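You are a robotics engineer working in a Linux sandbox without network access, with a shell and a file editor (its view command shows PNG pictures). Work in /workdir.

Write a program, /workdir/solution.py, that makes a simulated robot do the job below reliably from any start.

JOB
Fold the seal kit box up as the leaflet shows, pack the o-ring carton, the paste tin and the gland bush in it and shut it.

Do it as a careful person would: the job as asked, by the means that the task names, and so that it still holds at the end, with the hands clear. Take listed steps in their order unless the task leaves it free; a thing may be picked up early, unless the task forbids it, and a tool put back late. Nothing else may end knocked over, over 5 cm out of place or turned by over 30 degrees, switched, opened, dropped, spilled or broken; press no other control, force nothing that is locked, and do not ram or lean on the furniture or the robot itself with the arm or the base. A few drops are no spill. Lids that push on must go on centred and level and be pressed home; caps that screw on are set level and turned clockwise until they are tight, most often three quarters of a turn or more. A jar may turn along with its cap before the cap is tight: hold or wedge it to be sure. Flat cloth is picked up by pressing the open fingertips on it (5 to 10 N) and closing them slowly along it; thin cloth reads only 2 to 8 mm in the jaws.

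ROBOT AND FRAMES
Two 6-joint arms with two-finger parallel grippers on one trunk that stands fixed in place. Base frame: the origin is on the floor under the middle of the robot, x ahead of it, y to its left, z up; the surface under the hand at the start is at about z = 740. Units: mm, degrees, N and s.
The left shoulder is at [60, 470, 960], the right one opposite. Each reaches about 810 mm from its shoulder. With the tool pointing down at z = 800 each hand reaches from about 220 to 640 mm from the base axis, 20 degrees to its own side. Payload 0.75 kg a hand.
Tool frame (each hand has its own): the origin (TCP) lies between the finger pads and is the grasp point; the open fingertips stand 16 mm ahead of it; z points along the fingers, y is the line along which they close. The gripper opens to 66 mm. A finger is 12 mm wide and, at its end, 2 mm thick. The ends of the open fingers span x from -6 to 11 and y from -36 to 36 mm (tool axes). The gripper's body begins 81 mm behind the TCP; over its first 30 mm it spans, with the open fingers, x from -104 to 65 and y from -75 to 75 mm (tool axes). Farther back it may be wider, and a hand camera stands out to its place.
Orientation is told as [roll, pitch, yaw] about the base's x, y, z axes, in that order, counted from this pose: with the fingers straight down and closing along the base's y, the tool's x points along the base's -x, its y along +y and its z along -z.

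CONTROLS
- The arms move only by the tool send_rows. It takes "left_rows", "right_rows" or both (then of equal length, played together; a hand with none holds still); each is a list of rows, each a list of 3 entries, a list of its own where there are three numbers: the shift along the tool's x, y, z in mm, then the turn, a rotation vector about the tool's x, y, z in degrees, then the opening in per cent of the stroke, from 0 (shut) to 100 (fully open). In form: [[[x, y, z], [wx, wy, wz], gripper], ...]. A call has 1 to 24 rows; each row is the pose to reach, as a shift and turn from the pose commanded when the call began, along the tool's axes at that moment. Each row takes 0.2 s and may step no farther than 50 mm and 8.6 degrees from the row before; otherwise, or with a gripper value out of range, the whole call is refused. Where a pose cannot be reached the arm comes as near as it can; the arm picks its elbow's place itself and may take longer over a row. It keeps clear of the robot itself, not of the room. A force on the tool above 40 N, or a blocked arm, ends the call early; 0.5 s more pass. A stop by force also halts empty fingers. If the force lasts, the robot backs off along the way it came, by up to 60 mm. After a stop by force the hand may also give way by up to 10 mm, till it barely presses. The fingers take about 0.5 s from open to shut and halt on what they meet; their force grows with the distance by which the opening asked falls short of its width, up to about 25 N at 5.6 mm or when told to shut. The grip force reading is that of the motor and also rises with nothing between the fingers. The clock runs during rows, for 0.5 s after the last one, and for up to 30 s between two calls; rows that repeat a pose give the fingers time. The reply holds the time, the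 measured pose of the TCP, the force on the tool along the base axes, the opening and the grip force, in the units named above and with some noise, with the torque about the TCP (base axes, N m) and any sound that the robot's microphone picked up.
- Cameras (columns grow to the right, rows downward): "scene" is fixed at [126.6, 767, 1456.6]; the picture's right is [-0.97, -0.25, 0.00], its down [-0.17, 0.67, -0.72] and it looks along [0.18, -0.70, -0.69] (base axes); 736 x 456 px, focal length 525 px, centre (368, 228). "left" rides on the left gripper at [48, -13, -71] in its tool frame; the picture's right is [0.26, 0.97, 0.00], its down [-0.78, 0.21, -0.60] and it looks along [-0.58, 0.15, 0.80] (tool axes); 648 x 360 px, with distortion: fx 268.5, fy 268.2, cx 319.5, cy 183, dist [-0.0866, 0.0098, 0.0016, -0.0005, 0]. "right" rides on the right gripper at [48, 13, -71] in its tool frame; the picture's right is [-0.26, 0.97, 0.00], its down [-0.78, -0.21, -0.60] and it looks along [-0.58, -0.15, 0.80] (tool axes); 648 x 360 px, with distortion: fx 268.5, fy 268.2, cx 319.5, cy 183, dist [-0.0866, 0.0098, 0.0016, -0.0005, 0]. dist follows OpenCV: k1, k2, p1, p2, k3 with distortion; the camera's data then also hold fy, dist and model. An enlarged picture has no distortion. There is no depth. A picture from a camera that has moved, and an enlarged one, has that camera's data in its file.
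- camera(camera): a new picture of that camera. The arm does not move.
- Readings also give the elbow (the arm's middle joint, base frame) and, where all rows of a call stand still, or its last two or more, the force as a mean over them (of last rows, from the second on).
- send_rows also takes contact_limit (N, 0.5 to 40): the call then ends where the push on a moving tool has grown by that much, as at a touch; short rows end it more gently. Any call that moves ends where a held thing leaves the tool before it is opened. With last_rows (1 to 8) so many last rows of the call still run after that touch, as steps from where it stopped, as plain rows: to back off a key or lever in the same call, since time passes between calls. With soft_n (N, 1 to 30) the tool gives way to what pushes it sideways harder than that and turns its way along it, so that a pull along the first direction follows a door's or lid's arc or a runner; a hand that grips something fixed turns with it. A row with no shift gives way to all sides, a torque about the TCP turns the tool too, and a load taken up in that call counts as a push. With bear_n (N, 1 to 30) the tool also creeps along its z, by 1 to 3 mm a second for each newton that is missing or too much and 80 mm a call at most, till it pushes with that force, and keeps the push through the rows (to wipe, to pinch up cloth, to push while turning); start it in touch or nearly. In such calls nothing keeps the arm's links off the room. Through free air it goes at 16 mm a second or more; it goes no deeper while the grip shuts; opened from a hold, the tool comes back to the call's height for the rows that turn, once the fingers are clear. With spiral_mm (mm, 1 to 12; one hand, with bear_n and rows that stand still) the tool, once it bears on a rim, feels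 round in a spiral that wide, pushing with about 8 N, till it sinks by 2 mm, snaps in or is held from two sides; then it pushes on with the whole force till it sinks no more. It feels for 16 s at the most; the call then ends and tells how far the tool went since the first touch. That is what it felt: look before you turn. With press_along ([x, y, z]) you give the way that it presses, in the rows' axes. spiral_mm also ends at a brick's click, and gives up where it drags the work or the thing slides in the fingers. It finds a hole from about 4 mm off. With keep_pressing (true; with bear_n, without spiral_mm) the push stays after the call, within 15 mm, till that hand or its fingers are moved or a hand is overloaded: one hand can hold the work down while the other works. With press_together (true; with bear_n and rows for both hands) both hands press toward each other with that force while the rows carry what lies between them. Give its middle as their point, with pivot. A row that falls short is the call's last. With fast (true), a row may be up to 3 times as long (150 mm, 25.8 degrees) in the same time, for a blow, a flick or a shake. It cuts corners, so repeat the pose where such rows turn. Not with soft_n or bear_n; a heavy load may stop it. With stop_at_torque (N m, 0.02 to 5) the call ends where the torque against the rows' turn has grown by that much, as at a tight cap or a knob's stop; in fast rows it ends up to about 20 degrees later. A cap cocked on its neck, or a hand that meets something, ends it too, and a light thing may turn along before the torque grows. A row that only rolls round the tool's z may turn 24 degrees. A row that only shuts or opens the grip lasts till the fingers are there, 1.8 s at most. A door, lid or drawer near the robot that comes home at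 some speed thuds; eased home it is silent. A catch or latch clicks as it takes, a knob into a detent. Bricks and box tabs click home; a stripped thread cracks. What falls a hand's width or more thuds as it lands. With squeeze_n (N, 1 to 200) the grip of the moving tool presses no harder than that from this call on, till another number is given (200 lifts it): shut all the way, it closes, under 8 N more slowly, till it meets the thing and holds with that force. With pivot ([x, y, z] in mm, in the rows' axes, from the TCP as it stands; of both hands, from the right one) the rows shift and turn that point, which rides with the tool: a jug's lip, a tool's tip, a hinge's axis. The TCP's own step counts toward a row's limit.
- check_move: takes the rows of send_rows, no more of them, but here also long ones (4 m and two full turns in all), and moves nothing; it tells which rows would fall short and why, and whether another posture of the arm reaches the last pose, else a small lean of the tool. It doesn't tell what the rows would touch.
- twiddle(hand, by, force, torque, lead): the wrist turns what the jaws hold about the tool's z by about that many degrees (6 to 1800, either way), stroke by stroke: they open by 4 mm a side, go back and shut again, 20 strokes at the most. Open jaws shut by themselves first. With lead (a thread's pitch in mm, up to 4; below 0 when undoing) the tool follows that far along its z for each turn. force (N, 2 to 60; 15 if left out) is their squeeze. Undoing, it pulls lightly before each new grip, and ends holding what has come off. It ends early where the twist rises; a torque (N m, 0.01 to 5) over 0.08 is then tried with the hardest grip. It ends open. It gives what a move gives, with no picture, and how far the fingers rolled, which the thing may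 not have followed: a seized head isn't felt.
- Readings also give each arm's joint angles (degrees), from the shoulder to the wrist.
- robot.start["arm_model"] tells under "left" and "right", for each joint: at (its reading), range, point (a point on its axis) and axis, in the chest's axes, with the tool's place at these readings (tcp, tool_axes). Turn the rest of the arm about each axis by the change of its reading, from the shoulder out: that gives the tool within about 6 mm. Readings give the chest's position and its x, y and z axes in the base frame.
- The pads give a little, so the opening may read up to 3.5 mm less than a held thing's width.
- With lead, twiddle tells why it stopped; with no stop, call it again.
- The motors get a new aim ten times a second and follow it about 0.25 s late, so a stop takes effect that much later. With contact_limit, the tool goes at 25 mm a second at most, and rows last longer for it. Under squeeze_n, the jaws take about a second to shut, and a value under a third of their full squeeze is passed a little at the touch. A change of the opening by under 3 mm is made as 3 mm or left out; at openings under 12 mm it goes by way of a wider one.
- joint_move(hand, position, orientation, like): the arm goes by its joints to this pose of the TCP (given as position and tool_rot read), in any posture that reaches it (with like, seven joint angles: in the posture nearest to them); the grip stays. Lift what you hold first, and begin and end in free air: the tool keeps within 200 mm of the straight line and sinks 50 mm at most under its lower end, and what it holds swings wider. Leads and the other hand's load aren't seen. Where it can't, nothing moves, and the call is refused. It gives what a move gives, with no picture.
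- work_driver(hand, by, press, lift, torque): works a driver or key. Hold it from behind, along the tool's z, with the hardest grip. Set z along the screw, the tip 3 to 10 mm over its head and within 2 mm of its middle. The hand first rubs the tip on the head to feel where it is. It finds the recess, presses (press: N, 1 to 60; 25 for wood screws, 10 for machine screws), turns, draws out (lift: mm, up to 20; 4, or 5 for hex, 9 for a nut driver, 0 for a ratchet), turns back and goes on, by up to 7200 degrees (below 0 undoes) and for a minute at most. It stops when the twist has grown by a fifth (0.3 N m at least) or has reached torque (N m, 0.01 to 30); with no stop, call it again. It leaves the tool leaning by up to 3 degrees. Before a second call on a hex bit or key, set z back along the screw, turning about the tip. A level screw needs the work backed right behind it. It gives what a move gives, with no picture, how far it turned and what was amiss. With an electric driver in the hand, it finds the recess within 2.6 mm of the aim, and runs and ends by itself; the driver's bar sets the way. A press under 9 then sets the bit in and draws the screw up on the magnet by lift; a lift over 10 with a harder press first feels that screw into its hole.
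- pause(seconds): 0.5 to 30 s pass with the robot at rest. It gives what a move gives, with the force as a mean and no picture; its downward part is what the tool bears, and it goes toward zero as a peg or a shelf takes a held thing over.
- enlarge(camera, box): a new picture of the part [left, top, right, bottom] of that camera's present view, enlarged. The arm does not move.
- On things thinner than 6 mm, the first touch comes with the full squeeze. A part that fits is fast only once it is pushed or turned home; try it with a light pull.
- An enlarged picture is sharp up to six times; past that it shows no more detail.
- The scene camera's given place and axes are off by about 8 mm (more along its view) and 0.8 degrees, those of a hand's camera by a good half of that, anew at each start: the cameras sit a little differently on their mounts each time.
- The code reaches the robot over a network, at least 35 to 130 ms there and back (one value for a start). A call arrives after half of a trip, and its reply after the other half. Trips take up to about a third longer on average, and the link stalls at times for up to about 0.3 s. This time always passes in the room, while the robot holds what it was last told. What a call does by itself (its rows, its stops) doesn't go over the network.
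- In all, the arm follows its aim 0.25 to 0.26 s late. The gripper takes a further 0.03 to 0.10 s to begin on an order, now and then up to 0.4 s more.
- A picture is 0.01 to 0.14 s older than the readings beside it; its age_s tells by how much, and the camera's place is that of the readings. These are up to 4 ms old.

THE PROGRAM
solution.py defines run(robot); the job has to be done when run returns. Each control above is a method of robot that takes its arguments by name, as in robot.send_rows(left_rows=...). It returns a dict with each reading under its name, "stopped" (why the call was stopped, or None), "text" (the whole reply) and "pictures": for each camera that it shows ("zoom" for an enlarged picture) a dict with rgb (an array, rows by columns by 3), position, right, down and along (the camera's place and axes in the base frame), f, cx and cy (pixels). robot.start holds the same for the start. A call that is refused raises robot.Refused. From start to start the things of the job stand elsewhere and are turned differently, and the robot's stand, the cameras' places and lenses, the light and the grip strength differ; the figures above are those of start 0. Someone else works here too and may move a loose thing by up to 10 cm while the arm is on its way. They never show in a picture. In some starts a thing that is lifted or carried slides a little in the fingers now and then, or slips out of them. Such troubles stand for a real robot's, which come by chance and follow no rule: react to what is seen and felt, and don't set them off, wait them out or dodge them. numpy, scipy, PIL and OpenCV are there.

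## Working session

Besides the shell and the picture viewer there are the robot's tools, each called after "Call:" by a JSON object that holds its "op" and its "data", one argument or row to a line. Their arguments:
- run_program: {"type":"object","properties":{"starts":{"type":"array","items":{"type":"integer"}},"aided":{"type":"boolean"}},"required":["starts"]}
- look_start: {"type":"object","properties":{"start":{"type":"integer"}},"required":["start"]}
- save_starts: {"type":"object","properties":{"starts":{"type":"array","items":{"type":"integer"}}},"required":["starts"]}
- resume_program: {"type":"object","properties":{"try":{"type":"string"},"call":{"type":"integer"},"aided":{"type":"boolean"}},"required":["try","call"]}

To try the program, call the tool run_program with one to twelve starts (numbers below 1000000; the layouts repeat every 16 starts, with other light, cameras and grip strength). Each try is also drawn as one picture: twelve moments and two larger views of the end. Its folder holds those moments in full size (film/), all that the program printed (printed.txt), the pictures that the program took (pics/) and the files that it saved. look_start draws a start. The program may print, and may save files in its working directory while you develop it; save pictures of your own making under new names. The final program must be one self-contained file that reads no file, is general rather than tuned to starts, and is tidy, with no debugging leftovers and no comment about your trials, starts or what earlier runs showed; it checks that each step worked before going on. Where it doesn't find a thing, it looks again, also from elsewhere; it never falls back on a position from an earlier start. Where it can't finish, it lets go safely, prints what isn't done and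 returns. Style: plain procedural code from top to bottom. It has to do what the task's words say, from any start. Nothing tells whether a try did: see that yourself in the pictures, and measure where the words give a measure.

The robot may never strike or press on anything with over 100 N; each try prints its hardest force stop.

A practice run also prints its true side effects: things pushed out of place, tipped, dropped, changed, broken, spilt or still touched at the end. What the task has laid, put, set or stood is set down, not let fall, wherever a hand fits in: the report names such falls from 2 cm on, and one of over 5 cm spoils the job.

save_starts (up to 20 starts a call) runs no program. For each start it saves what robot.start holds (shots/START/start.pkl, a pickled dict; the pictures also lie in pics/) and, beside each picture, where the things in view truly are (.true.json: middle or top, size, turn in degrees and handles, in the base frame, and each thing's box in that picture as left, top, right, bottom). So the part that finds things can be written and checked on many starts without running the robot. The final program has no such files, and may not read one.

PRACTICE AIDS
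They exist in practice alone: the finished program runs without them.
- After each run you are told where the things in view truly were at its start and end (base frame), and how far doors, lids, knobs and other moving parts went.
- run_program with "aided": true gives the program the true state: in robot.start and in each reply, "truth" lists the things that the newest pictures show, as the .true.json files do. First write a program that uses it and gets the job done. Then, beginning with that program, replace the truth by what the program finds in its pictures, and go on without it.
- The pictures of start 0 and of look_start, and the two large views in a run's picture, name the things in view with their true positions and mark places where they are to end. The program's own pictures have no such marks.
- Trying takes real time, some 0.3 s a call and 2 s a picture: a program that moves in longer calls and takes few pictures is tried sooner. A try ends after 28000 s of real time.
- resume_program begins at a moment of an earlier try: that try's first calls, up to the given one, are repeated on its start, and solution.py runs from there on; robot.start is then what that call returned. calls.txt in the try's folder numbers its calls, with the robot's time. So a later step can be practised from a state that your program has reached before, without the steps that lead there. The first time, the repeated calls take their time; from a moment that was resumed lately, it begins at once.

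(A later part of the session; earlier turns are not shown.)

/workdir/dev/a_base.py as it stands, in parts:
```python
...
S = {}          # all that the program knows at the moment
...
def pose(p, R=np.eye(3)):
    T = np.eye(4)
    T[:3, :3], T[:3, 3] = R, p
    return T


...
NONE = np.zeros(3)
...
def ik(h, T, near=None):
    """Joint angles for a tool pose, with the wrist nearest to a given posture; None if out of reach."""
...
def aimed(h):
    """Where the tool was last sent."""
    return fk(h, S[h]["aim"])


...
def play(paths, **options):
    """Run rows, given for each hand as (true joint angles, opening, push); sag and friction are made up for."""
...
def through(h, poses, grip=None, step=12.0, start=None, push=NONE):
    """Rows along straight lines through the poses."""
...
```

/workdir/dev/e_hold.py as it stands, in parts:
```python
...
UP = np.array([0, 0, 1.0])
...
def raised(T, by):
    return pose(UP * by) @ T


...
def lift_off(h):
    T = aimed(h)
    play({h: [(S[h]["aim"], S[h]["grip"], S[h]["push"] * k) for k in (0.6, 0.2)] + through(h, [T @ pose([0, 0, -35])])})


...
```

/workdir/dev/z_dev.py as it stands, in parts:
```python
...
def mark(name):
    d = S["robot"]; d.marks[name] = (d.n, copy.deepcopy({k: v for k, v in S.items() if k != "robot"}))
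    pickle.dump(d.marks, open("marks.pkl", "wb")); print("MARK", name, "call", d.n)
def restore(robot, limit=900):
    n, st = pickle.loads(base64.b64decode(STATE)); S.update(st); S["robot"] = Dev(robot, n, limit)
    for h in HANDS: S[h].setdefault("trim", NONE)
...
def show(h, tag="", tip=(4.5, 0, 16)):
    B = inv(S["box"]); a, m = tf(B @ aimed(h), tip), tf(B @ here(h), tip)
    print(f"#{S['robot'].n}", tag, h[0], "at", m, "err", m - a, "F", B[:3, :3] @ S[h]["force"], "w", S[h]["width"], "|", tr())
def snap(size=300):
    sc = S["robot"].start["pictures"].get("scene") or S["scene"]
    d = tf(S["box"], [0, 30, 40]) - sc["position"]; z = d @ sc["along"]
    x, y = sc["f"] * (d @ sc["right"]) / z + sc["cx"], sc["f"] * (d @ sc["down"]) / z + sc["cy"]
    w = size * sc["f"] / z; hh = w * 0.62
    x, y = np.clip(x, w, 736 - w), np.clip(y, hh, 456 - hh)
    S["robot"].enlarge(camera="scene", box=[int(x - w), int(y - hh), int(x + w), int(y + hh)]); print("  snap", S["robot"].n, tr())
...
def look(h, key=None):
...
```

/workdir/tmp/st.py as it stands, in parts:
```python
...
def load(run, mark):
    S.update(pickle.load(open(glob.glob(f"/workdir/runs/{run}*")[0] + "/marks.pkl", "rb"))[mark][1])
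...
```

```bash
cd /workdir; cat dev/g_ears.py dev/h_front.py dev/z_dev.py; cat dev/x28.py dev/x29.py dev/x25.py
```

```text
# ---------------------------------------------------------------- folding a panel that stands free, with the box held

FLOOR_SPOTS = [(0, 30), (0, -30), (-30, 40), (30, 40), (-30, -40), (0, 60), (0, -55), (0, -110), (0, -165), (-35, -170), (35, -170), (0, 110), (0, 170)]
KEEPS = 0.6         # share of its deepest fold that a crease keeps after it has been held there


def panel_grip(point, bearing, side):
    """Tool pose in a panel's frame with the fingertips at a point of it, pointing along a bearing in its plane."""
    z = np.array([cos(bearing), sin(bearing), 0])
    return tip_at(np.r_[point, CARD / 2], np.column_stack([np.cross(UP * side, z), UP * side, z]))


def grip_poses(key, grip, angles):
    return [panel_poses(S["box"], {**S["angles"], key: a})[key] @ grip for a in angles]


def plan_turn(key, peak, grips, holders):
    start = S["angles"].get(key, 0.0)
    things = [(s, 0) for s in box_shape((key,), True) + item_shapes()]
    for grip in grips:
        for h in HANDS:
            poses = grip_poses(key, grip, np.linspace(start, peak, 7))
            ends = [T @ pose([0, 0, d]) for T in grip_poses(key, grip, (start, peak * KEEPS)) for d in (-40, 0)]
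            qs = postures(h, poses, 3, things)
            wide = qs and postures(h, ends, 24, things)
            holder = wide and holders(OTHER[h], swept(h, qs + wide, 24))
            if holder:
                return h, grip, holder
    return None


def turn_panel(h, key, grip, peak):
    """Take a panel by its faces, turn it far past its place, keep it there till the crease sets, and ease it back."""
    start = S["angles"].get(key, 0.0)
    T = grip_poses(key, grip, [start])[0]
    go(h, ik(h, T @ pose([0, 0, -40])), 24 / 0.66)
    play({h: through(h, [T @ pose([0, 0, -22])], step=8)})
    settle(h)
    play({h: through(h, [T], step=7) + [(ik(h, T), 0, NONE)] * 4}, squeeze_n=200)
    print(key, h, "pinched", S[h]["width"], tr())
    if 0.8 < S[h]["width"] < 7 and play({h: through(h, grip_poses(key, grip, np.linspace(start, peak, 24)[1:]), step=30)}):
        take_readings(S["robot"].pause(seconds=20))
        print("held", S[h]["width"], tr())
        play({h: through(h, grip_poses(key, grip, np.linspace(peak, peak * KEEPS, 10)[1:]), step=30)})
    let_go(h, 24)


def fold_ear(key, peak):
    out, along = (1 if "far" in key else -1), (1 if "back" in key else -1)
    grips = [panel_grip((out * 123.5, along * 113), 90 + out * 90 + lean_by, side) for lean_by in (0, 15, -15) for side in (1, -1)]
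    h, grip, holder = with_room(lambda: plan_turn(key, peak, grips, lambda o, things: plan_holder(o, FLOOR_SPOTS, things)))
    park(h)
    hold_down(OTHER[h], holder)
    turn_panel(h, key, grip, peak)
    lift_off(OTHER[h])
    return h


# ---------------------------------------------------------------- the front wall

STRIP = ("front", "top", "inner")
INSIDE_SPOTS = [(0, 20), (-30, 30), (30, 30), (0, 45), (-30, 50)]


def strip_angles():
    return np.array([S["angles"].get(k, 0.0) for k in STRIP])


def on_strip(angles, u, radius, out=0.0):
    """In the box's frame: a point off the inner wall's outer face, at a distance from its crease."""
    return tf(panel_poses(np.eye(4), dict(zip(STRIP, angles)))["inner"], [u, -139.4 - radius, -out])


def across(point, tilt, hold, finger, width):
    """Pose astride the front wall, tilted outward, with the outer (1) or inner (-1) fingertip at a point of the box."""
    return jaw(S["box"] @ pose(NONE, rz(-90)), rz(90) @ point, -tilt, hold, finger, width)


def plan_strip(poses, width, tilts, spots):
    """The right hand's way of doing a run of poses, and the left hand's hold on the floor meanwhile."""
    things = [(s, 2) for s in box_shape(STRIP, True)] + [(s, 3) for s in item_shapes()]
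    for cant in (0, 14, -14, 26, -26):
        for tilt in tilts:
            for u in spots:
                for side in (1, -1):
                    qs = postures("right", poses(u, tilt, (side, cant)), width, things)
                    holder = qs and plan_holder("left", INSIDE_SPOTS, swept("right", qs, width))
                    if holder:
                        return u, tilt, (side, cant), holder
    return None


def start_front():
    """One fingertip, pushed against the end of the front strip, takes it up a little way by friction."""
    start = strip_angles()

    def at(u, tilt, hold, rise, back=0.0, up=0.0):
        bent = start + [rise, 0.12 * rise, 0.12 * rise]
        return across(on_strip(bent, u, 50.2 + back, -2.5) + UP * up, tilt, hold, 1, 66)

    def poses(*way):
        return [at(*way, 0, 6, 35), at(*way, 0, 6), at(*way, 0), at(*way, 32)]
    *way, holder = with_room(lambda: plan_strip(poses, 66, (25, 15, 35), (0, -16, 16, -73, 73)))
    h, toward = "right", S["box"][:3, :3]

    def row(rise, push):
        return ik(h, at(*way, rise)), 100, toward @ rx(-rise) @ [0, push, rise / 16 - 3 * (rise == 0)]

    hold_down("left", holder, 27)
    go(h, ik(h, at(*way, 0, 6, 35)), 100)
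    play({h: through(h, [at(*way, 0, 6, 9)], step=8)})
    settle(h)
    play({h: through(h, [at(*way, 0, 6)], step=4, push=-2 * UP) + [row(0, f) for f in (0, 2, 4, 6, 6)]})
    print("touch", tr(), tf(inv(S["box"]) @ here(h), [4.5, way[2][0] * 33, 16]), S[h]["force"])
    play({h: [row(a, 6) for a in np.linspace(0, 32, 17)[1:]]})
    print("lifted", tr())
    take_readings(S["robot"].pause(seconds=10))
    play({h: [row(a, f) for a, f in ((28, 5), (24, 4), (20, 2))] + through(h, [at(*way, 20, 10), at(*way, 20, 10, 30)], start=row(20, 0)[0])})
    lift_off("left")


def raise_front():
    """With a finger under its end, swing the front strip up against the sides."""
    start = strip_angles()

    def at(u, tilt, hold, share, out=0.0):
        bent = start + (np.array([93, 16, 16]) - start) * [min(1.0, share * 1.15), share, share]
        edge, slope = on_strip(bent, u, 51.2, out), max(bent.sum(), 90 - tilt)
        under = min(20.0, (on_strip(start, u, 51.2)[2] - 4) / sin(max(start.sum(), 90 - tilt)))
        return across(edge + under * np.array([0, cos(slope), -sin(slope)]), tilt, hold, 1, 66)

    def before(*way):
        return pose(-12 * S["box"][:3, 1]) @ at(*way, 0)

    def poses(*way):
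        return [raised(before(*way), 35), before(*way)] + [at(*way, s) for s in (0, 0.3, 0.6, 1)]
    *way, holder = with_room(lambda: plan_strip(poses, 66, (40, 48, 30), (0, -25, 25, -50, 50)))
    h = "right"
    hold_down("left", holder, 27)
    go(h, ik(h, raised(before(*way), 35)), 100)
    settle(h)
    play({h: through(h, [before(*way)] + [at(*way, s) for s in np.linspace(0, 1, 17)])})
    print("raised", tr())
    take_readings(S["robot"].pause(seconds=15))
    play({h: through(h, [at(*way, s) for s in np.linspace(1, 0.5, 7)] + [at(*way, 0.5, 10), at(*way, 0.5, 10) @ pose([0, 0, -35])])})
    lift_off("left")


def roll_front():
    """The inner finger rolls the inner wall over the ears while the outer one backs the front wall; then they clamp it home."""
    start, wide = strip_angles(), 34.0
    knots = np.array([start, [91, *start[1:] + 5], [91, 45, start[2] + 14], [91, 90, start[2] + 20]])

    def over(u, tilt, hold, stage, out=0.0):
        bent = [np.interp(stage, range(4), k) for k in knots.T]
        return across(on_strip(bent, u, 12, out + np.interp(stage, [0, 0.8, 1, 2], [16, 6, 4, 2])), tilt, hold, -1, wide)

    def down(u, tilt, hold, stage):
        width, height, lean_by = (np.interp(stage, range(4), k) for k in ([wide - 4, 21, 20, 15], [45, 38, 26, 18], [1, 0.8, 0.3, 0]))
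        return across(np.array([u, np.interp(stage, [0, 1], [-90, -81]), height - width * sin(tilt * lean_by)]), tilt * lean_by, hold, 1, width), width

    def poses(*way):
        return [raised(over(*way, 0, 12), 45)] + [over(*way, s) for s in range(4)] + [down(*way, s)[0] for s in range(4)]
    *way, holder = with_room(lambda: plan_strip(poses, wide, (24,), (0,)))
    h = "right"
    hold_down("left", holder, 28)
    go(h, ik(h, raised(over(*way, 0, 12), 45)), wide / 0.66)
    settle(h)
    play({h: through(h, [over(*way, 0, 12)] + [over(*way, s) for s in np.linspace(0, 1, 8)], step=8)})
    finger = [4.5, -way[2][0] * wide / 2, 16]
    show(h, "over", finger); mark("over")
    for stage, force in zip((1.2, 1.5, 1.8, 2.1, 2.4, 2.7, 3, 3, 3, 3), (6, 9, 11, 12, 13, 14, 16, 19, 22, 25)):
        push = S["box"][:3, :3] @ rx(np.interp(stage, [1, 2, 3], [45, 18, 5])) @ (-UP * force)
        play({h: [(ik(h, over(*way, stage)), wide / 0.66, push)] * 2})
        show(h, f"f{force}", finger)
        if tf(inv(S["box"]) @ here(h), finger)[2] < 46:
            break
    for stages in np.linspace(0, 3, 13)[1:].reshape(4, 3):
        play({h: [(ik(h, T), (w - 1) / 0.66, -UP * np.interp(s, [0, 1, 3], [force * 0.7, 6, 3])) for s in stages for T, w in [down(*way, s)]]})
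        show(h, "down")
    play({h: [(S[h]["aim"], 0, NONE)] * 5}, squeeze_n=200)
    show(h, "clamp"); mark("clamp")
    T = aimed(h)
    play({h: [(S[h]["aim"], 50, NONE)] * 4 + through(h, [T @ pose([0, 0, -60])], 50)})
    lift_off("left")
import pickle, copy, base64, faulthandler, sys, os
np.set_printoptions(precision=1, suppress=True, linewidth=170)
class Dev:
    """Wraps the robot: numbers the calls, keeps the replies, and saves checkpoints."""
    def __init__(s, robot, n0=0, limit=900):
        faulthandler.dump_traceback_later(limit, exit=True, file=sys.__stderr__)
        s.r, s.n, s.start, s.Refused, s.last, s.marks, s.truth = robot, n0, robot.start, robot.Refused, robot.start, {}, {}
        s.note(robot.start); s.log = []
    def note(s, r):
        s.fresh = {t["name"].replace("seal kit box ", ""): t for t in r.get("truth", [])}; s.truth.update(s.fresh)
    def __getattr__(s, k):
        f = getattr(s.r, k)
        def g(**kw):
            r = f(**kw); s.n += 1; s.last = r; s.note(r)
            if k == "send_rows":
                for h in HANDS:
                    if h + "_rows" in kw: s.log.append(dict(n=s.n, h=h, told=S[h]["told"].copy(), rows=kw[h + "_rows"], T=read_pose(h, r), j=r[h + "_joint angles"], F=r[h + "_contact_force"], M=r[h + "_torque"], stopped=r["stopped"], aim=S[h]["aim"], drag=S[h]["drag"]))
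                pickle.dump(s.log, open("log.pkl", "wb"))
            for line in r["text"].split("\n"):
                if any(w in line for w in ("sound", "click", "thud", "hear")): print("  SOUND", s.n, line)
            return r
        return g
def mark(name):
    d = S["robot"]; d.marks[name] = (d.n, copy.deepcopy({k: v for k, v in S.items() if k != "robot"}))
    pickle.dump(d.marks, open("marks.pkl", "wb")); print("MARK", name, "call", d.n)
def restore(robot, limit=900):
    n, st = pickle.loads(base64.b64decode(STATE)); S.update(st); S["robot"] = Dev(robot, n, limit)
    for h in HANDS: S[h].setdefault("trim", NONE)
SHORT = {"left side": "near", "right side": "far", "left front ear": "nearF", "right front ear": "farF", "left back ear": "nearB", "right back ear": "farB", "front wall": "front", "wall top": "top", "inner wall": "inner", "back wall": "back", "lid": "lid", "lid flap": "flap", "left lid wing": "nearW", "right lid wing": "farW"}
def tr():
    f = S["robot"].fresh; b = f.get("seal kit box")
    return " ".join(f"{SHORT[k]}={t['now']:.1f}" for k, t in sorted(f.items()) if k in SHORT and abs(t["now"]) > 0.5) + (f" box {b['centre']} {b['yaw']} t{b['tilt']}" if b else "")
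def true_box():
    b = S["robot"].truth["seal kit box"]; return pose([b["centre"][0], b["centre"][1], TABLE], rz(b["yaw"]))
def show(h, tag="", tip=(4.5, 0, 16)):
    B = inv(S["box"]); a, m = tf(B @ aimed(h), tip), tf(B @ here(h), tip)
    print(f"#{S['robot'].n}", tag, h[0], "at", m, "err", m - a, "F", B[:3, :3] @ S[h]["force"], "w", S[h]["width"], "|", tr())
def snap(size=300):
    sc = S["robot"].start["pictures"].get("scene") or S["scene"]
    d = tf(S["box"], [0, 30, 40]) - sc["position"]; z = d @ sc["along"]
    x, y = sc["f"] * (d @ sc["right"]) / z + sc["cx"], sc["f"] * (d @ sc["down"]) / z + sc["cy"]
    w = size * sc["f"] / z; hh = w * 0.62
    x, y = np.clip(x, w, 736 - w), np.clip(y, hh, 456 - hh)
    S["robot"].enlarge(camera="scene", box=[int(x - w), int(y - hh), int(x + w), int(y + hh)]); print("  snap", S["robot"].n, tr())
def at(p, R, tip=(4.5, 0, 16)):
    R = S["box"][:3, :3] @ R
    return pose(tf(S["box"], p) - R @ tip, R)
OFFS = {12: ([0.29, -0.37, 0.29, 0.54, -1.18, -0.15], [-1.94, -1.01, 0.82, 5.13, 0.03, -1.57]), 8: ([-1.4, -0.38, 0.56, 3.21, -0.4, -0.62], [1.17, -0.41, 0.04, -2.27, -1.48, 3.08])}
def dev_begin(robot, st, limit=600):
    begin(Dev(robot, 0, limit)); S["scene"] = {k: v for k, v in robot.start["pictures"]["scene"].items() if k != "rgb"}
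    for h, o in zip(HANDS, OFFS[st]): S[h]["offset"] = np.array(o); rebase(h)
    S["fixtures"], S["angles"] = [], {}
    S["box"] = {12: pose([312, 55, 740], rz(-3.4)), 8: pose([327, 69, 740], rz(11))}[st]
def rebox():
    t = S["robot"].fresh; b = t["seal kit box"]; S["box"] = pose([*b["centre"][:2], 740], rz(b["yaw"]))
LONG = {"left side": "near", "right side": "far", "left front ear": "near front ear", "right front ear": "far front ear", "left back ear": "near back ear", "right back ear": "far back ear", "front wall": "front", "wall top": "top", "inner wall": "inner", "back wall": "back", "lid": "lid", "lid flap": "flap", "left lid wing": "near wing", "right lid wing": "far wing"}
def sync():
    """Takes box pose and angles from the truth."""
    t = S["robot"].fresh; S.setdefault("fixtures", []); S.setdefault("angles", {})
    for k, n in LONG.items():
        if k in t: S["angles"][n] = t[k]["now"]
    if "seal kit box" in t:
        b = t["seal kit box"]; S["box"] = pose([*b["centre"][:2], 740], rz(b["yaw"]))
def ang(k): sync(); return S["angles"].get(k, 0.0)
def pick(h, runs, width, things=None):
    for r in runs:
        qs = postures(h, r, width, [(other_arm(h), 15)] if things is None else things)
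        if qs: return qs
    raise Failed("no pose")
def sync():
    t = S["robot"].fresh; S.setdefault("fixtures", []); S.setdefault("angles", {}); S.setdefault("items", {})
    for k, n in LONG.items():
        if k in t: S["angles"][n] = t[k]["now"]
    for k in ITEMS:
        if k in t: S["items"][k] = pose([*t[k]["centre"][:2], t[k]["foot_top_z"][0]], rz(t[k]["yaw"]))
    P = panel_poses(np.eye(4), S["angles"]); a, b = [], []
    for k, n in LONG.items():
        if k in t and "ear" not in n and "wing" not in n: a.append(tf(P[n], [*PANELS[n][1], 1.5])[:2]); b.append(t[k]["pivot"][:2])
    if "seal kit box" in t: a.append([0, 0]); b.append(t["seal kit box"]["centre"][:2])
    if len(a) >= 2:
        a, b = np.array(a), np.array(b); A, B = a - a.mean(0), b - b.mean(0)
        yaw = np.degrees(np.arctan2((A[:, 0] * B[:, 1] - A[:, 1] * B[:, 0]).sum(), (A * B).sum()))
        S["box"] = pose([*(b.mean(0) - rz(yaw)[:2, :2] @ a.mean(0)), 740], rz(yaw))
def where(): return f"box {S['box'][:2, 3]} {np.degrees(np.arctan2(S['box'][1, 0], S['box'][0, 0])):.1f}"
def look(h, key=None):
    T = aimed(h)
    for up in (110, 80, 50, 20):
        q = ik(h, pose([0, 0, up]) @ T)
        if q is not None and joint_room(h, q) > 3: go(h, q); break
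    S["robot"].camera(camera=h); sync()
    if key and {v: k for k, v in LONG.items()}[key] not in S["robot"].fresh or len(S["robot"].fresh) < 8: S["robot"].camera(camera="scene"); sync()
    print("look", S["robot"].n, where(), {k: v for k, v in S["angles"].items() if abs(v) > 1.5})
def run(robot):
    restore(robot, 900)
    park("left")
    drag(pose([345, 60, 740], rz(20)), "far"); mark("placed3")
    park("left"); park("right")
    roll_front(); look("right", "inner"); mark("rolled"); snap()
def run(robot):
    restore(robot, 900); h = "left"
    lift_off("left")
    play({"right": [(S["right"]["aim"], 11 / .66, NONE)] * 4}); show("right", "loose")
    S["angles"].update(front=90, top=55, inner=120)
    runs = []
    for tilt in (10, 20, 30, 38):
        for u in (45, 55, 65, 72):
            for b in (90, 60, 30, 0):
                for roll in (0, 90, -90, 45, -45, 180):
                    T = tip_at(tf(S["box"], [u, -76.5, 60]), lean(b, tilt, roll))
                    runs.append([raised(T, 25), T])
    qs = pick(h, runs, 0, [(other_arm(h), 3)] + [(s, 1) for s in box_shape(STRIP, True)])
    print(inv(S["box"]) @ fk(h, qs[1]))
    go(h, qs[0], 0, [(other_arm(h), 5)] + [(s, 6) for s in box_shape()]); settle(h)
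    play({h: through(h, [fk(h, qs[1])], step=6)}); show(h, "on")
    for f in (4, 8, 12, 16, 20, 24, 28):
        play({h: [(qs[1], 0, -UP * f)] * 3}); show(h, f"f{f}")
    snap(150)
    play({"right": [(S["right"]["aim"], 0, NONE)] * 5}); show("right", "clamp")
    lift_off(h); park(h)
    h = "right"; T = aimed(h)
    play({h: [(S[h]["aim"], 50, NONE)] * 4 + through(h, [T @ pose([0, 0, -60])], 50)})
    look(h, "inner"); mark("done"); snap(150)
def run(robot):
    restore(robot, 1500)
    look(overfold("far", 148, 18), "far"); mark("far")
    drag(pose([392, 128, 740], rz(0)), "far"); mark("moved")
    start_crease("near"); mark("started2")
    look(overfold("near", 148, 18), "near"); mark("near"); snap()
    drag(pose([360, 215, 740], rz(5)), "near"); mark("placed")
    for k in ("far back ear", "near back ear", "far front ear", "near front ear"):
        look(fold_ear(k, 148), k)
    mark("ears"); snap()
    park("right")
    start_crease("inner"); mark("started3"); park("left")
    raise_front(); look("right", "inner"); mark("raised"); snap()
    park("right")
    drag(pose([365, 105, 740], rz(0)), "far"); mark("placed2")
    park("left"); park("right")
    roll_front(); look("right", "inner"); mark("rolled"); snap()
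```

```bash
cd /workdir; cat tmp/p.sh; tmp/p.sh 051 'nearB|farB' | tail -40; ls runs/051*/ runs/051*/pics; cat dev/mk.py dev/fake.py tmp/st.py
```

```text
#!/bin/bash
# p.sh RUN [names to drop] : compact view of a run's prints
sed -E "s/ (${2:-zzz})=[-0-9.]+//g; s/ box \[([-0-9.]+), ([-0-9.]+), [-0-9.]+\]/ @\1,\2/" /workdir/runs/$1_*/printed.txt | cut -c1-${3:-220}
far pinch: width 1.8 depth 14 front=49.4 inner=20.5 nearF=88.9 near=88.7 farF=88.7 far=87.6 top=1.4 @361.0,103.0 0.0 t0
look 229 box [345.2  60.9] 19.8 {'near': 88.7, 'near front ear': 88.7, 'far front ear': 88.7, 'near back ear': 88.2, 'front': 48.7, 'inner': 20.4, 'far': 87.5, 'far back ear': 88.2}
MARK placed3 call 229
#238 over r at [  2.9 -83.3  72.1] err [ 2.9 -5.4 -0.3] F [-8.8 -6.   1.9] w 33.8 | front=86.9 inner=20.4 nearF=89.4 near=88.7 farF=89.3 far=87.5 top=1.5 @345.0,62.0 20.0 t0
MARK over call 238
#239 f6 r at [  2.3 -76.5  70.1] err [ 2.3 -2.  -1.4] F [-3.3 -5.9  3. ] w 33.5 | front=90.5 inner=26.3 nearF=90.1 near=88.7 farF=90.1 far=87.5 top=6.6 @345.0,62.0 20.0 t0
#240 f9 r at [  2.  -72.5  67.8] err [ 2.  -2.5 -1.2] F [-6.5 -9.   8.9] w 33.8 | front=90.6 inner=38.1 nearF=90.1 near=88.7 farF=90.1 far=87.5 top=13.8 @344.0,62.0 20.0 t0
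#241 f11 r at [  2.5 -68.7  63.9] err [ 2.5 -2.4 -1.7] F [-4.  -7.4 10.3] w 34.1 | front=90.5 inner=42.1 nearF=90.1 near=88.7 farF=90.1 far=87.5 top=30.4 @344.0,62.0 20.0 t0
#242 f12 r at [  2.3 -66.1  58.7] err [ 2.3 -2.5 -2.6] F [-0.8 -4.  10.8] w 34.3 | front=90.5 inner=40.9 nearF=90.1 near=88.7 farF=90.1 far=87.6 top=53.4 @344.0,62.0 20.0 t0
#243 f13 r at [ -0.7 -62.   50.4] err [-0.7 -0.1 -6.3] F [ 0.8 -1.1  6.5] w 34.5 | front=87.7 inner=38.4 nearF=89.4 near=88.7 farF=89.4 far=88.7 top=80.1 @344.0,62.0 20.0 t0
#244 f14 r at [ -5.8 -60.   41. ] err [ -5.8   1.6 -10.8] F [1.2 1.  7.5] w 34.6 | front=87.3 inner=45.4 nearF=89.4 near=89.5 farF=89.4 far=89.5 top=89.0 @344.0,62.0 20.0 t0
stopped: stopped in row 3 (right hand): the held thing left the tool; the commanded pose is now the measured one
#245 down r at [ -6.4 -72.6  30.2] err [0. 0. 0.] F [1.3 0.9 0.4] w 21.7 | front=88.6 inner=54.2 nearF=89.5 near=90.0 farF=89.5 far=90.0 top=97.0 @344.0,62.0 20.0 t0
#246 down r at [ -3.2 -72.6  27.2] err [-3.2 -1.6 -2.5] F [-9.9 -6.3  8.7] w 19.2 | front=88.8 inner=62.1 nearF=89.5 near=90.0 farF=89.5 far=90.0 top=97.2 @345.0,63.0 20.0 t0
#247 down r at [ -0.7 -71.   25.2] err [-0.7  0.6  2.1] F [-10.4  -6.5  10.4] w 19.2 | front=88.8 inner=62.2 nearF=89.5 near=90.0 farF=89.5 far=90.0 top=97.2 @346.0,64.0 21.0 t0
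#248 down r at [  0.6 -70.4  24.7] err [0.6 3.1 6.7] F [-9.9 -8.4 11.2] w 19.5 | front=88.8 inner=62.6 nearF=89.5 near=90.0 farF=89.5 far=90.0 top=96.9 @347.0,65.0 21.0 t0
#249 clamp r at [  1.3 -70.   25.2] err [1.3 3.5 7.2] F [4.5 3.1 1. ] w 19.2 | front=88.8 inner=64.1 nearF=89.5 near=90.0 farF=89.5 far=90.0 top=95.8 @347.0,65.0 21.0 t0
MARK clamp call 249
look 253 box [347.3  60.2] 20.5 {'near': 90.0, 'near front ear': 89.0, 'far front ear': 88.8, 'near back ear': 88.1, 'front': 51.9, 'top': 55.8, 'inner': 34.5, 'far': 88.9, 'far back ear': 88.1}
MARK rolled call 253
  snap 254 front=51.9 inner=34.5 nearF=89.0 near=90.0 farF=88.8 far=88.9 top=55.8 @347.0,60.0 21.0 t0
runs/051_start12/:
calls.txt
film
film.png
log.pkl
marks.pkl
pics
printed.txt
solution.py

runs/051_start12/pics:
268_left.json
268_left.png
277_left.json
277_left.png
302_right.json
302_right.png
303_zoom.json
303_zoom.png
"""mk.py exp.py [run_dir mark]: builds solution.py from the parts, with an optional saved state."""
import sys, glob, pickle, base64
src = "".join(open(f).read() for f in sorted(glob.glob("/workdir/dev/[a-y]_*.py"))) + open("/workdir/dev/z_dev.py").read()
if len(sys.argv) > 2:
    m = pickle.load(open(glob.glob(f"/workdir/runs/{sys.argv[2]}*/marks.pkl")[0], "rb"))[sys.argv[3]]
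    src += f"STATE = {base64.b64encode(pickle.dumps(m))!r}\n"; print("resume call", m[0])
open("/workdir/solution.py", "w").write(src + open(sys.argv[1]).read())
compile(open("/workdir/solution.py").read(), "solution.py", "exec")
"""Offline stand-in for the robot: ideal arms, no contact; catches hangs and bad rows."""
import sys, pickle, numpy as np, json, os
from scipy.spatial.transform import Rotation as Rot
os.chdir("/workdir/tmp")
ns = {}; exec(compile(open("/workdir/solution.py").read(), "solution.py", "exec"), ns)
st = int(sys.argv[1])
class Fake:
    class Refused(Exception): pass
    def __init__(s):
        s.start = pickle.load(open(f"/workdir/shots/{st}/start.pkl", "rb"))
        s.start["truth"] = [t for c in ("scene", "left", "right") for t in json.load(open(f"/workdir/shots/{st}/pics/000_{c}.true.json"))["things"]]
        s.r = dict(s.start); s.n = 0; s.T = None
    def send_rows(s, **kw):
        s.n += 1; r = dict(s.r); S = ns["S"]
        for h in ("left", "right"):
            rows = kw.get(h + "_rows"); P = np.eye(4)
            assert len(rows or []) <= 24
            for p, w, g in rows or []:
                T = ns["pose"](p, ns["rv"](w)); d, a = ns["apart"](T, P); P = T
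                assert d <= 50 and a <= 8.6 and 0 <= g <= 100, (d, a, g)
            q = S[h]["aim"] - S[h]["offset"]; P = ns["fk"](h, q)
            if (q < ns["LIMITS"][:, 0]).any() or (q > ns["LIMITS"][:, 1]).any(): print("UNREACHABLE", h, P[:3, 3], q)
            r[h + "_position"] = P[:3, 3].tolist(); r[h + "_width"] = max(2.0, S[h]["grip"] * .66)
            r[h + "_tool_rot"] = Rot.from_matrix(P[:3, :3] @ ns["R0"]).as_euler("xyz", degrees=True).tolist()
            r[h + "_joint angles"] = np.insert(q, 2, 0).tolist()
        r['stopped'] = None; s.r = r; return r
    def camera(s, camera): s.n += 1; return dict(s.r)
    def pause(s, seconds): s.n += 1; return dict(s.r)
    def enlarge(s, camera, box): s.n += 1; return dict(s.r, pictures={"zoom": s.start["pictures"][camera]})
def fake_look(h, key=None):
    S = ns["S"]; a = S["angles"].get(key, 0)
    if key == "inner": S["angles"].update([dict(front=0, top=1, inner=19), dict(front=55, top=9, inner=22), dict(front=90, top=90, inner=90)][int(a > 5) + int(a > 20)])
    elif key in ("far", "near"): S["angles"][key] = 22 if a < 16 else max(a, 80)
    elif key == "back": S["angles"][key] = 54
    elif key: S["angles"][key] = 87
    q = ns["ik"](h, ns["pose"]([0, 0, 50]) @ ns["aimed"](h))
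    if q is not None: ns["go"](h, q)
ns["look"] = fake_look; _sync = ns["sync"]; ns["sync"] = lambda: _sync() if "items" not in ns["S"] else None
f = Fake(); ns["run"](f); print("calls", f.n)
import sys, pickle, glob
exec("".join(open(f).read() for f in sorted(glob.glob("/workdir/dev/[a-y]_*.py"))))
np.set_printoptions(precision=1, suppress=True, linewidth=200)
def load(run, mark):
    S.update(pickle.load(open(glob.glob(f"/workdir/runs/{run}*")[0] + "/marks.pkl", "rb"))[mark][1])
def parked():
    for h in HANDS:
        spot = np.array([300, -260 * SIDE[h], 1010]); S[h]["aim"] = ik(h, tip_at(spot, lean(homeward(h, spot), 15)))
def why(h, T, width, things):
    q = ik(h, T)
    if q is None: return "reach"
    hand = hand_shape(width); arm = arm_shape(h, q, hand)
    return f"j{joint_room(h, q):.0f} r{room(h, q, hand):.0f} " + ",".join(f"{gap(arm, s) - m:.0f}" for s, m in things)
```

View /workdir/start0/pics/000_scene.png

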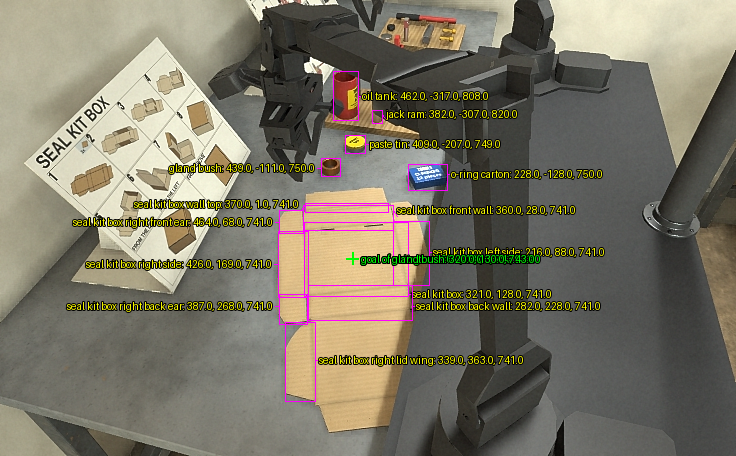

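```bash
cd /workdir; python3 - <<'E'
import json
d=json.load(open('shots/12/pics/000_left.true.json'))
for t in d['things']:
    print({k:v for k,v in t.items() if k not in('box',)})
print([k for k in d if k!='things'])
E
tmp/p.sh 048 'nearB|farB|nearF|farF' | tail -22; tmp/p.sh 049 'nearB|farB|nearF|farF' | tail -22
```

```text
{'name': 'seal kit box', 'centre': [312.0, 55.0, 741.0], 'size': [173.0, 163.0, 3.0], 'yaw': -3.0, 'tilt': 0, 'foot_top_z': [740.0, 743.0]}
{'name': 'o-ring carton', 'centre': [492.0, -113.0, 750.0], 'size': [70.0, 50.0, 20.0], 'yaw': -86.0, 'tilt': 0, 'foot_top_z': [740.0, 760.0]}
{'name': 'seal kit box inside', 'top': [312.0, 57.0, 743.0], 'size': [146.0, 126.0], 'yaw': -3.0}
{'name': 'paste tin', 'centre': [343.0, -240.0, 749.0], 'size': [48.0, 46.0, 19.0], 'yaw': -52.0, 'tilt': 0, 'foot_top_z': [740.0, 759.0]}
{'name': 'gland bush', 'centre': [261.0, -166.0, 750.0], 'size': [42.0, 42.0, 20.0], 'yaw': -93.0, 'tilt': 0, 'foot_top_z': [740.0, 760.0]}
{'name': 'jack ram', 'centre': [432.0, -407.0, 820.0], 'size': [24.0, 24.0, 149.0], 'yaw': -90.0, 'tilt': 0, 'foot_top_z': [746.0, 895.0]}
{'name': 'seal kit box inner wall', 'centre': [302.0, -109.0, 741.0], 'handles': [[301.0, -126.0, 741.0]], 'moves': 'turns', 'axis': [-1.0, 0.06, 0.0], 'pivot': [304.0, -84.0, 741.0], 'now': -0.0, 'shut_open': [90.0, 0.0]}
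{'name': 'seal kit box wall top', 'centre': [304.0, -81.0, 741.0], 'moves': 'turns', 'axis': [-1.0, 0.06, 0.0], 'pivot': [304.0, -77.0, 741.0], 'now': -0.0, 'shut_open': [90.0, 0.0]}
{'name': 'wiper ring', 'centre': [344.0, -409.0, 769.0], 'size': [35.0, 35.0, 6.0], 'yaw': -90.0, 'tilt': 0, 'foot_top_z': [766.0, 772.0]}
{'name': 'seal kit box right front ear', 'centre': [417.0, -58.0, 741.0], 'handles': [[412.0, -81.0, 741.0]], 'moves': 'turns', 'axis': [-1.0, 0.06, 0.0], 'pivot': [420.0, -29.0, 741.0], 'now': -0.0, 'shut_open': [90.0, 0.0]}
{'name': 'seal kit box front wall', 'centre': [306.0, -52.0, 741.0], 'moves': 'turns', 'axis': [-1.0, 0.06, 0.0], 'pivot': [307.0, -26.0, 741.0], 'now': -0.0, 'shut_open': [90.0, 0.0]}
{'name': 'seal kit box left side', 'centre': [200.0, 62.0, 741.0], 'moves': 'turns', 'axis': [0.06, 1.0, 0.0], 'pivot': [225.0, 60.0, 741.0], 'now': -0.0, 'shut_open': [90.0, 0.0]}
{'name': 'seal kit box back wall', 'centre': [318.0, 162.0, 741.0], 'moves': 'turns', 'axis': [1.0, -0.06, 0.0], 'pivot': [316.0, 137.0, 741.0], 'now': -0.0, 'shut_open': [90.0, 0.0]}
{'name': 'oil tank', 'centre': [512.0, -417.0, 808.0], 'size': [56.0, 56.0, 100.0], 'yaw': -90.0, 'tilt': 0, 'foot_top_z': [758.0, 858.0]}
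{'name': 'seal kit box left front ear', 'centre': [194.0, -46.0, 741.0], 'handles': [[203.0, -69.0, 741.0]], 'moves': 'turns', 'axis': [-1.0, 0.06, 0.0], 'pivot': [195.0, -16.0, 741.0], 'now': -0.0, 'shut_open': [90.0, 0.0]}
{'name': 'seal kit box left back ear', 'centre': [206.0, 168.0, 741.0], 'handles': [[217.0, 190.0, 741.0]], 'moves': 'turns', 'axis': [1.0, -0.06, 0.0], 'pivot': [204.0, 140.0, 741.0], 'now': 0.0, 'shut_open': [90.0, 0.0]}
['time_s']
#227 over r at [  8.6 -65.2  56. ] err [ 4.5 -0.1  5.1] F [-2.9 -9.5  6.2] w 42.0 | front=90.5 inner=46.7 near=88.7 far=87.8 top=39.2 @362.0,104.0 0.0 t0
MARK over call 227
#228 down r at [  9.3 -70.   50.5] err [ 5.2 -2.6 -0.4] F [2.5 2.8 5.8] w 31.6 | front=90.1 inner=60.9 near=88.5 far=87.7 top=42.0 @362.0,104.0 0.0 t0
#229 down r at [  8.2 -78.2  46.3] err [ 4.2 -6.  -6.2] F [4.8 7.8 2.4] w 19.8 | front=85.7 inner=88.0 near=88.4 far=87.6 top=48.6 @362.0,104.0 0.0 t0
#230 down r at [  0.1 -77.2  31.5] err [ -3.9  -5.3 -15.2] F [ 0.4 -1.   3.9] w 18.9 | front=88.9 inner=110.0 near=88.4 far=88.3 top=51.8 @362.0,104.0 0.0 t0
#231 down r at [ -6.7 -77.4  17.4] err [-10.8  -5.9 -23.4] F [-1.3 -2.5  3.8] w 18.9 | front=90.3 inner=121.3 near=88.4 far=88.3 top=50.5 @362.0,104.0 0.0 t0
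#232 down r at [ -6.8 -76.8  13.6] err [-10.9  -5.4 -20.3] F [-3.5 -6.2  4.5] w 18.5 | front=90.1 inner=120.3 near=88.4 far=88.3 top=50.1 @362.0,104.0 0.0 t0
#233 down r at [ -4.9 -74.   12.2] err [ -9.   -2.8 -14.8] F [-3.2 -7.3  5. ] w 18.5 | front=89.9 inner=120.0 near=88.4 far=88.3 top=47.8 @362.0,104.0 0.0 t0
#234 down r at [ -4.9 -74.6  11.7] err [ -9.   -2.  -11.8] F [-4.6 -9.7  2. ] w 16.1 | front=90.4 inner=122.3 near=88.4 far=88.3 top=47.8 @362.0,104.0 0.0 t0
stopped: stopped in row 3 (right hand): the held thing left the tool; the commanded pose is now the measured one
#235 down r at [ -4.1 -75.9  12.4] err [0. 0. 0.] F [1.  1.2 0.3] w 13.7 | front=90.3 inner=120.7 near=88.5 far=88.4 top=52.9 @362.0,104.0 0.0 t0
#236 clamp r at [ -3.6 -77.5  12. ] err [ 0.5 -1.6 -0.4] F [2.  5.7 1.6] w 8.1 | front=90.5 inner=121.4 near=88.6 far=88.5 top=58.0 @363.0,105.0 0.0 t0
MARK clamp call 236
look 240 box [357.7 108.2] -0.9 {'near': 88.6, 'near front ear': 88.9, 'far front ear': 88.8, 'near back ear': 88.0, 'front': 52.0, 'top': 29.4, 'inner': 71.0, 'far': 88.4, 'far back ear': 71.5}
MARK rolled call 240
  snap 241 front=52.0 inner=71.0 near=88.6 far=88.4 top=29.4 @358.0,108.0 -1.0 t0
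#238 loose r at [ -2.9 -76.7  12.2] err [ 1.2 -0.8 -0.2] F [1.4 1.1 0.2] w 11.4 | front=90.5 inner=121.3 near=88.6 far=88.5 top=54.9 @362.0,104.0 1.0 t0
[[  0.3   1.   -0.2  46.4]
 [  1.   -0.3  -0.1 -79.4]
 [ -0.1  -0.1  -1.   77.3]
 [  0.    0.    0.    1. ]]
stopped: stopped in row 4 (right hand): the held thing left the tool; the commanded pose is now the measured one
Traceback (most recent call last):
  File "solution.py", line 986, in run
    go(h, qs[0], 0, [(other_arm(h), 5)] + [(s, 6) for s in box_shape()]); settle(h)
    ~~^^^^^^^^^^^^^^^^^^^^^^^^^^^^^^^^^^^^^^^^^^^^^^^^^^^^^^^^^^^^^^^^^^
  File "solution.py", line 392, in go
    raise Failed(f"the {h} hand met something on its way")
<run_path>.Failed: the left hand met something on its way
```

```bash
cd /workdir; cat > dev/x30.py <<'E'
def run(robot):
    restore(robot, 600); h = "right"
    T = aimed(h)
    for z, f in ((5, 0), (8, 2), (11, 4), (14, 6), (17, 8), (20, 8)):
        play({h: [(ik(h, raised(T, z)), 0, UP * f)] * 3}); show(h, f"up{z}")
        if S[h]["width"] < 10: break
    snap(120)
    for z, f in ((10, 3), (6, 8), (2, 13), (-2, 18), (-4, 22)):
        play({h: [(ik(h, raised(T, z)), 0, -UP * f)] * 3}); show(h, f"down{z}")
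    mark("clamp")
    T = aimed(h)
    play({h: [(S[h]["aim"], 50, NONE)] * 4 + through(h, [T @ pose([0, 0, -60])], 50)})
    lift_off("left"); look("right", "inner"); mark("rolled"); snap(120)
E
python3 dev/mk.py dev/x30.py 051 clamp && timeout 200 python3 dev/fake.py 12 | tail -5
```

```text
resume call 249
#256 down-4 r at [  0.  -73.5  14. ] err [0. 0. 0.] F [-1.1  0.1 -0.3] w 2.0 |  box [312.0, 55.0, 741.0] -3.0 t0
MARK clamp call 256
MARK rolled call 259
  snap 260  box [312.0, 55.0, 741.0] -3.0 t0
calls 11
```

```bash
cd /workdir; tail -14 solution.py | cut -c1-150; ls runs | tail -3
```

```text
STATE = b'gASVMQsAAAAAAABL+X2UKIwEbGVmdJR9lCiMBm9mZnNldJSMFm51bXB5Ll9jb3JlLm11bHRpYXJyYXmUjAxfcmVjb25zdHJ1Y3SUk5SMBW51bXB5lIwHbmRhcnJheZSTlEsAhZRDAWKU
def run(robot):
    restore(robot, 600); h = "right"
    T = aimed(h)
    for z, f in ((5, 0), (8, 2), (11, 4), (14, 6), (17, 8), (20, 8)):
        play({h: [(ik(h, raised(T, z)), 0, UP * f)] * 3}); show(h, f"up{z}")
        if S[h]["width"] < 10: break
    snap(120)
    for z, f in ((10, 3), (6, 8), (2, 13), (-2, 18), (-4, 22)):
        play({h: [(ik(h, raised(T, z)), 0, -UP * f)] * 3}); show(h, f"down{z}")
    mark("clamp")
    T = aimed(h)
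    play({h: [(S[h]["aim"], 50, NONE)] * 4 + through(h, [T @ pose([0, 0, -60])], 50)})
    lift_off("left"); look("right", "inner"); mark("rolled"); snap(120)
049_start12
050_start12
051_start12
```

Call:
{"op": "resume_program", "data": {
  "try": "051_start12",
  "call": 249,
  "aided": true
}}

```text
start 12: the program ran to its end; ended at 647 s after 17 calls; force stops 1, the hardest at 40 N; side effects: none; picture: runs/052_start12/film.png
truly, at the start (base frame, mm): seal kit box middle [312.0, 55.0, 741.0], turned -3.0 degrees; o-ring carton middle [492.0, -113.0, 750.0], turned -86.0 degrees; seal kit box inside top [312.0, 57.0, 743.0], turned -3.0 degrees; paste tin middle [343.0, -240.0, 749.0], turned -52.0 degrees; gland bush middle [261.0, -166.0, 750.0], turned -93.0 degrees; jack ram middle [432.0, -407.0, 820.0], turned -90.0 degrees; seal kit box inner wall middle [302.0, -109.0, 741.0], turned to -0.0 degrees (shut 90.0, open 0.0); seal kit box wall top middle [304.0, -81.0, 741.0], turned to -0.0 degrees (shut 90.0, open 0.0); wiper ring middle [344.0, -409.0, 769.0], turned -90.0 degrees; seal kit box right front ear middle [417.0, -58.0, 741.0], turned to -0.0 degrees (shut 90.0, open 0.0); seal kit box front wall middle [306.0, -52.0, 741.0], turned to -0.0 degrees (shut 90.0, open 0.0); seal kit box left side middle [200.0, 62.0, 741.0], turned to -0.0 degrees (shut 90.0, open 0.0); seal kit box back wall middle [318.0, 162.0, 741.0], turned to -0.0 degrees (shut 90.0, open 0.0); oil tank middle [512.0, -417.0, 808.0], turned -90.0 degrees; seal kit box left front ear middle [194.0, -46.0, 741.0], turned to -0.0 degrees (shut 90.0, open 0.0); seal kit box left back ear middle [206.0, 168.0, 741.0], turned to 0.0 degrees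 (shut 90.0, open 0.0)
truly, at the end (base frame, mm): seal kit box middle [346.0, 64.0, 742.0], turned 21.0 degrees; o-ring carton middle [492.0, -113.0, 750.0], turned -86.0 degrees; seal kit box inside top [346.0, 66.0, 743.0], turned 21.0 degrees; paste tin middle [343.0, -240.0, 749.0], turned -52.0 degrees; gland bush middle [261.0, -166.0, 750.0], turned -93.0 degrees; seal kit box left back ear middle [264.0, 118.0, 767.0], turned to 88.1 degrees (shut 90.0, open 0.0); seal kit box back wall middle [309.0, 165.0, 742.0], turned to 0.0 degrees (shut 90.0, open 0.0); seal kit box right back ear middle [373.0, 159.0, 767.0], turned to 88.1 degrees (shut 90.0, open 0.0); seal kit box left side middle [265.0, 34.0, 767.0], turned to 90.0 degrees (shut 90.0, open 0.0); seal kit box right side middle [427.0, 94.0, 767.0], turned to 89.9 degrees (shut 90.0, open 0.0); seal kit box inner wall middle [372.0, -6.0, 769.0], turned to 99.4 degrees (shut 90.0, open 0.0); seal kit box wall top middle [374.0, -9.0, 793.0], turned to 79.7 degrees (shut 90.0, open 0.0); seal kit box front wall middle [375.0, -13.0, 767.0], turned to 89.5 degrees (shut 90.0, open 0.0); seal kit box left front ear middle [320.0, -29.0, 767.0], turned to 89.6 degrees (shut 90.0, open 0.0); seal kit box lid middle [273.0, 260.0, 742.0], turned to -0.0 degrees (shut 90.0, open 0.0); seal kit box right front ear middle [427.0, 11.0, 767.0], turned to 89.6 degrees (shut 90.0, open 0.0)
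truly, parts that move: seal kit box inner wall turns from 90 (shut) to 0 (open) degrees: -0 at the start, -0 to 107.4 on the way, 99.4 at the end; seal kit box wall top turns from 90 (shut) to 0 (open) degrees: -0 at the start, -0 to 97.2 on the way, 79.7 at the end; seal kit box right front ear turns from 90 (shut) to 0 (open) degrees: -0 at the start, -0 to 90.1 on the way, 89.6 at the end; seal kit box front wall turns from 90 (shut) to 0 (open) degrees: -0 at the start, -0 to 90.6 on the way, 89.5 at the end; seal kit box left side turns from 90 (shut) to 0 (open) degrees: -0 at the start, -0 to 90 on the way, 90 at the end; seal kit box back wall turns from 90 (shut) to 0 (open) degrees: -0 at the start, -0.1 to 6 on the way, 0 at the end; seal kit box left front ear turns from 90 (shut) to 0 (open) degrees: -0 at the start, -0 to 90.1 on the way, 89.6 at the end; seal kit box left back ear turns from 90 (shut) to 0 (open) degrees: 0 at the start, 0 to 88.2 on the way, 88.1 at the end
=89.5 near=90.0 farB=88.2 farF=89.5 far=89.9 top=84.0 box [348.0, 65.0, 745.0] 21.0 t2
#253 up14 r at [  2.3 -71.5  34.3] err [2.3 2.  2.3] F [ 9.8  7.2 -6.3] w 14.8 | back=3.5 front=88.8 inner=89.1 nearB=88.2 nearF=89.5 near=90.0 farB=88.2 farF=89.5 far=89.9 top=78.9 box [348.0, 65.0, 746.0] 21.0 t3
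#254 up17 r at [  2.8 -72.7  38.8] err [2.8 0.8 3.8] F [12.1  8.6 -7. ] w 12.9 | back=5.0 front=89.1 inner=97.6 nearB=88.2 nearF=89.6 near=90.0 farB=88.2 farF=89.6 far=89.9 top=73.8 box [349.0, 64.0, 749.0] 21.0 t5
#255 up20 r at [  2.7 -73.1  41.8] err [2.7 0.4 3.8] F [ 2.   0.  -7.5] w 11.1 | back=6.0 front=89.5 inner=104.3 nearB=88.2 nearF=89.6 near=90.0 farB=88.2 farF=89.6 far=89.9 top=70.5 box [349.0, 64.0, 750.0] 21.0 t6
  snap 256 back=6.0 front=89.5 inner=104.4 nearB=88.2 nearF=89.6 near=90.0 farB=88.2 farF=89.6 far=89.9 top=70.4 box [349.0, 64.0, 750.0] 21.0 t6
#257 down10 r at [ -0.8 -76.   25.6] err [-0.8 -2.5 -2.4] F [-1.2 -1.   6.2] w 8.2 | front=90.0 inner=107.4 nearB=88.1 nearF=89.6 near=90.0 farB=88.1 farF=89.6 far=89.9 top=72.8 box [346.0, 64.0, 741.0] 21.0 t0
#258 down6 r at [ -0.6 -76.1  25.6] err [-0.6 -2.6  1.6] F [-8.8 -7.1 17.6] w 8.2 | front=90.0 inner=107.4 nearB=88.1 nearF=89.6 near=90.0 farB=88.1 farF=89.6 far=89.9 top=72.8 box [346.0, 64.0, 741.0] 21.0 t0
#259 down2 r at [ -0.5 -76.   25.7] err [-0.5 -2.5  5.7] F [-4.2 -3.2 25. ] w 8.2 | front=90.1 inner=107.1 nearB=88.1 nearF=89.7 near=90.0 farB=88.1 farF=89.7 far=89.9 top=73.1 box [346.0, 64.0, 741.0] 21.0 t0
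#260 down-2 r at [ -0.3 -75.9  25.1] err [-0.3 -2.4  9.1] F [-14.3 -12.   32.2] w 8.3 | front=90.3 inner=102.2 nearB=88.1 nearF=89.8 near=90.0 farB=88.1 farF=89.8 far=89.9 top=78.2 box [346.0, 64.0, 741.0] 21.0 t0
  SOUND 261 heard: click, click
stopped: stopped in row 3 (right hand): the force on the tool passed its limit at 40 N (the readings are from after the stop); the commanded pose is now the measured one
#261 down-4 r at [ -0.7 -75.6  23.7] err [0. 0. 0.] F [0.9 0.6 0.5] w 8.3 | front=90.3 inner=100.5 nearB=88.1 nearF=89.8 near=90.0 farB=88.1 farF=89.8 far=89.9 top=79.9 box [346.0, 64.0, 741.0] 21.0 t0
MARK clamp call 261
look 265 box [346.3  64. ] 20.5 {'near': 90.0, 'near front ear': 89.6, 'far front ear': 89.6, 'near back ear': 88.1, 'front': 89.5, 'top': 79.7, 'inner': 99.4, 'far': 89.9, 'far back ear': 88.1}
MARK rolled call 265
  snap 266 front=89.5 inner=99.4 nearB=88.1 nearF=89.6 near=90.0 farB=88.1 farF=89.6 far=89.9 top=79.7 box [346.0, 64.0, 742.0] 21.0 t0
```

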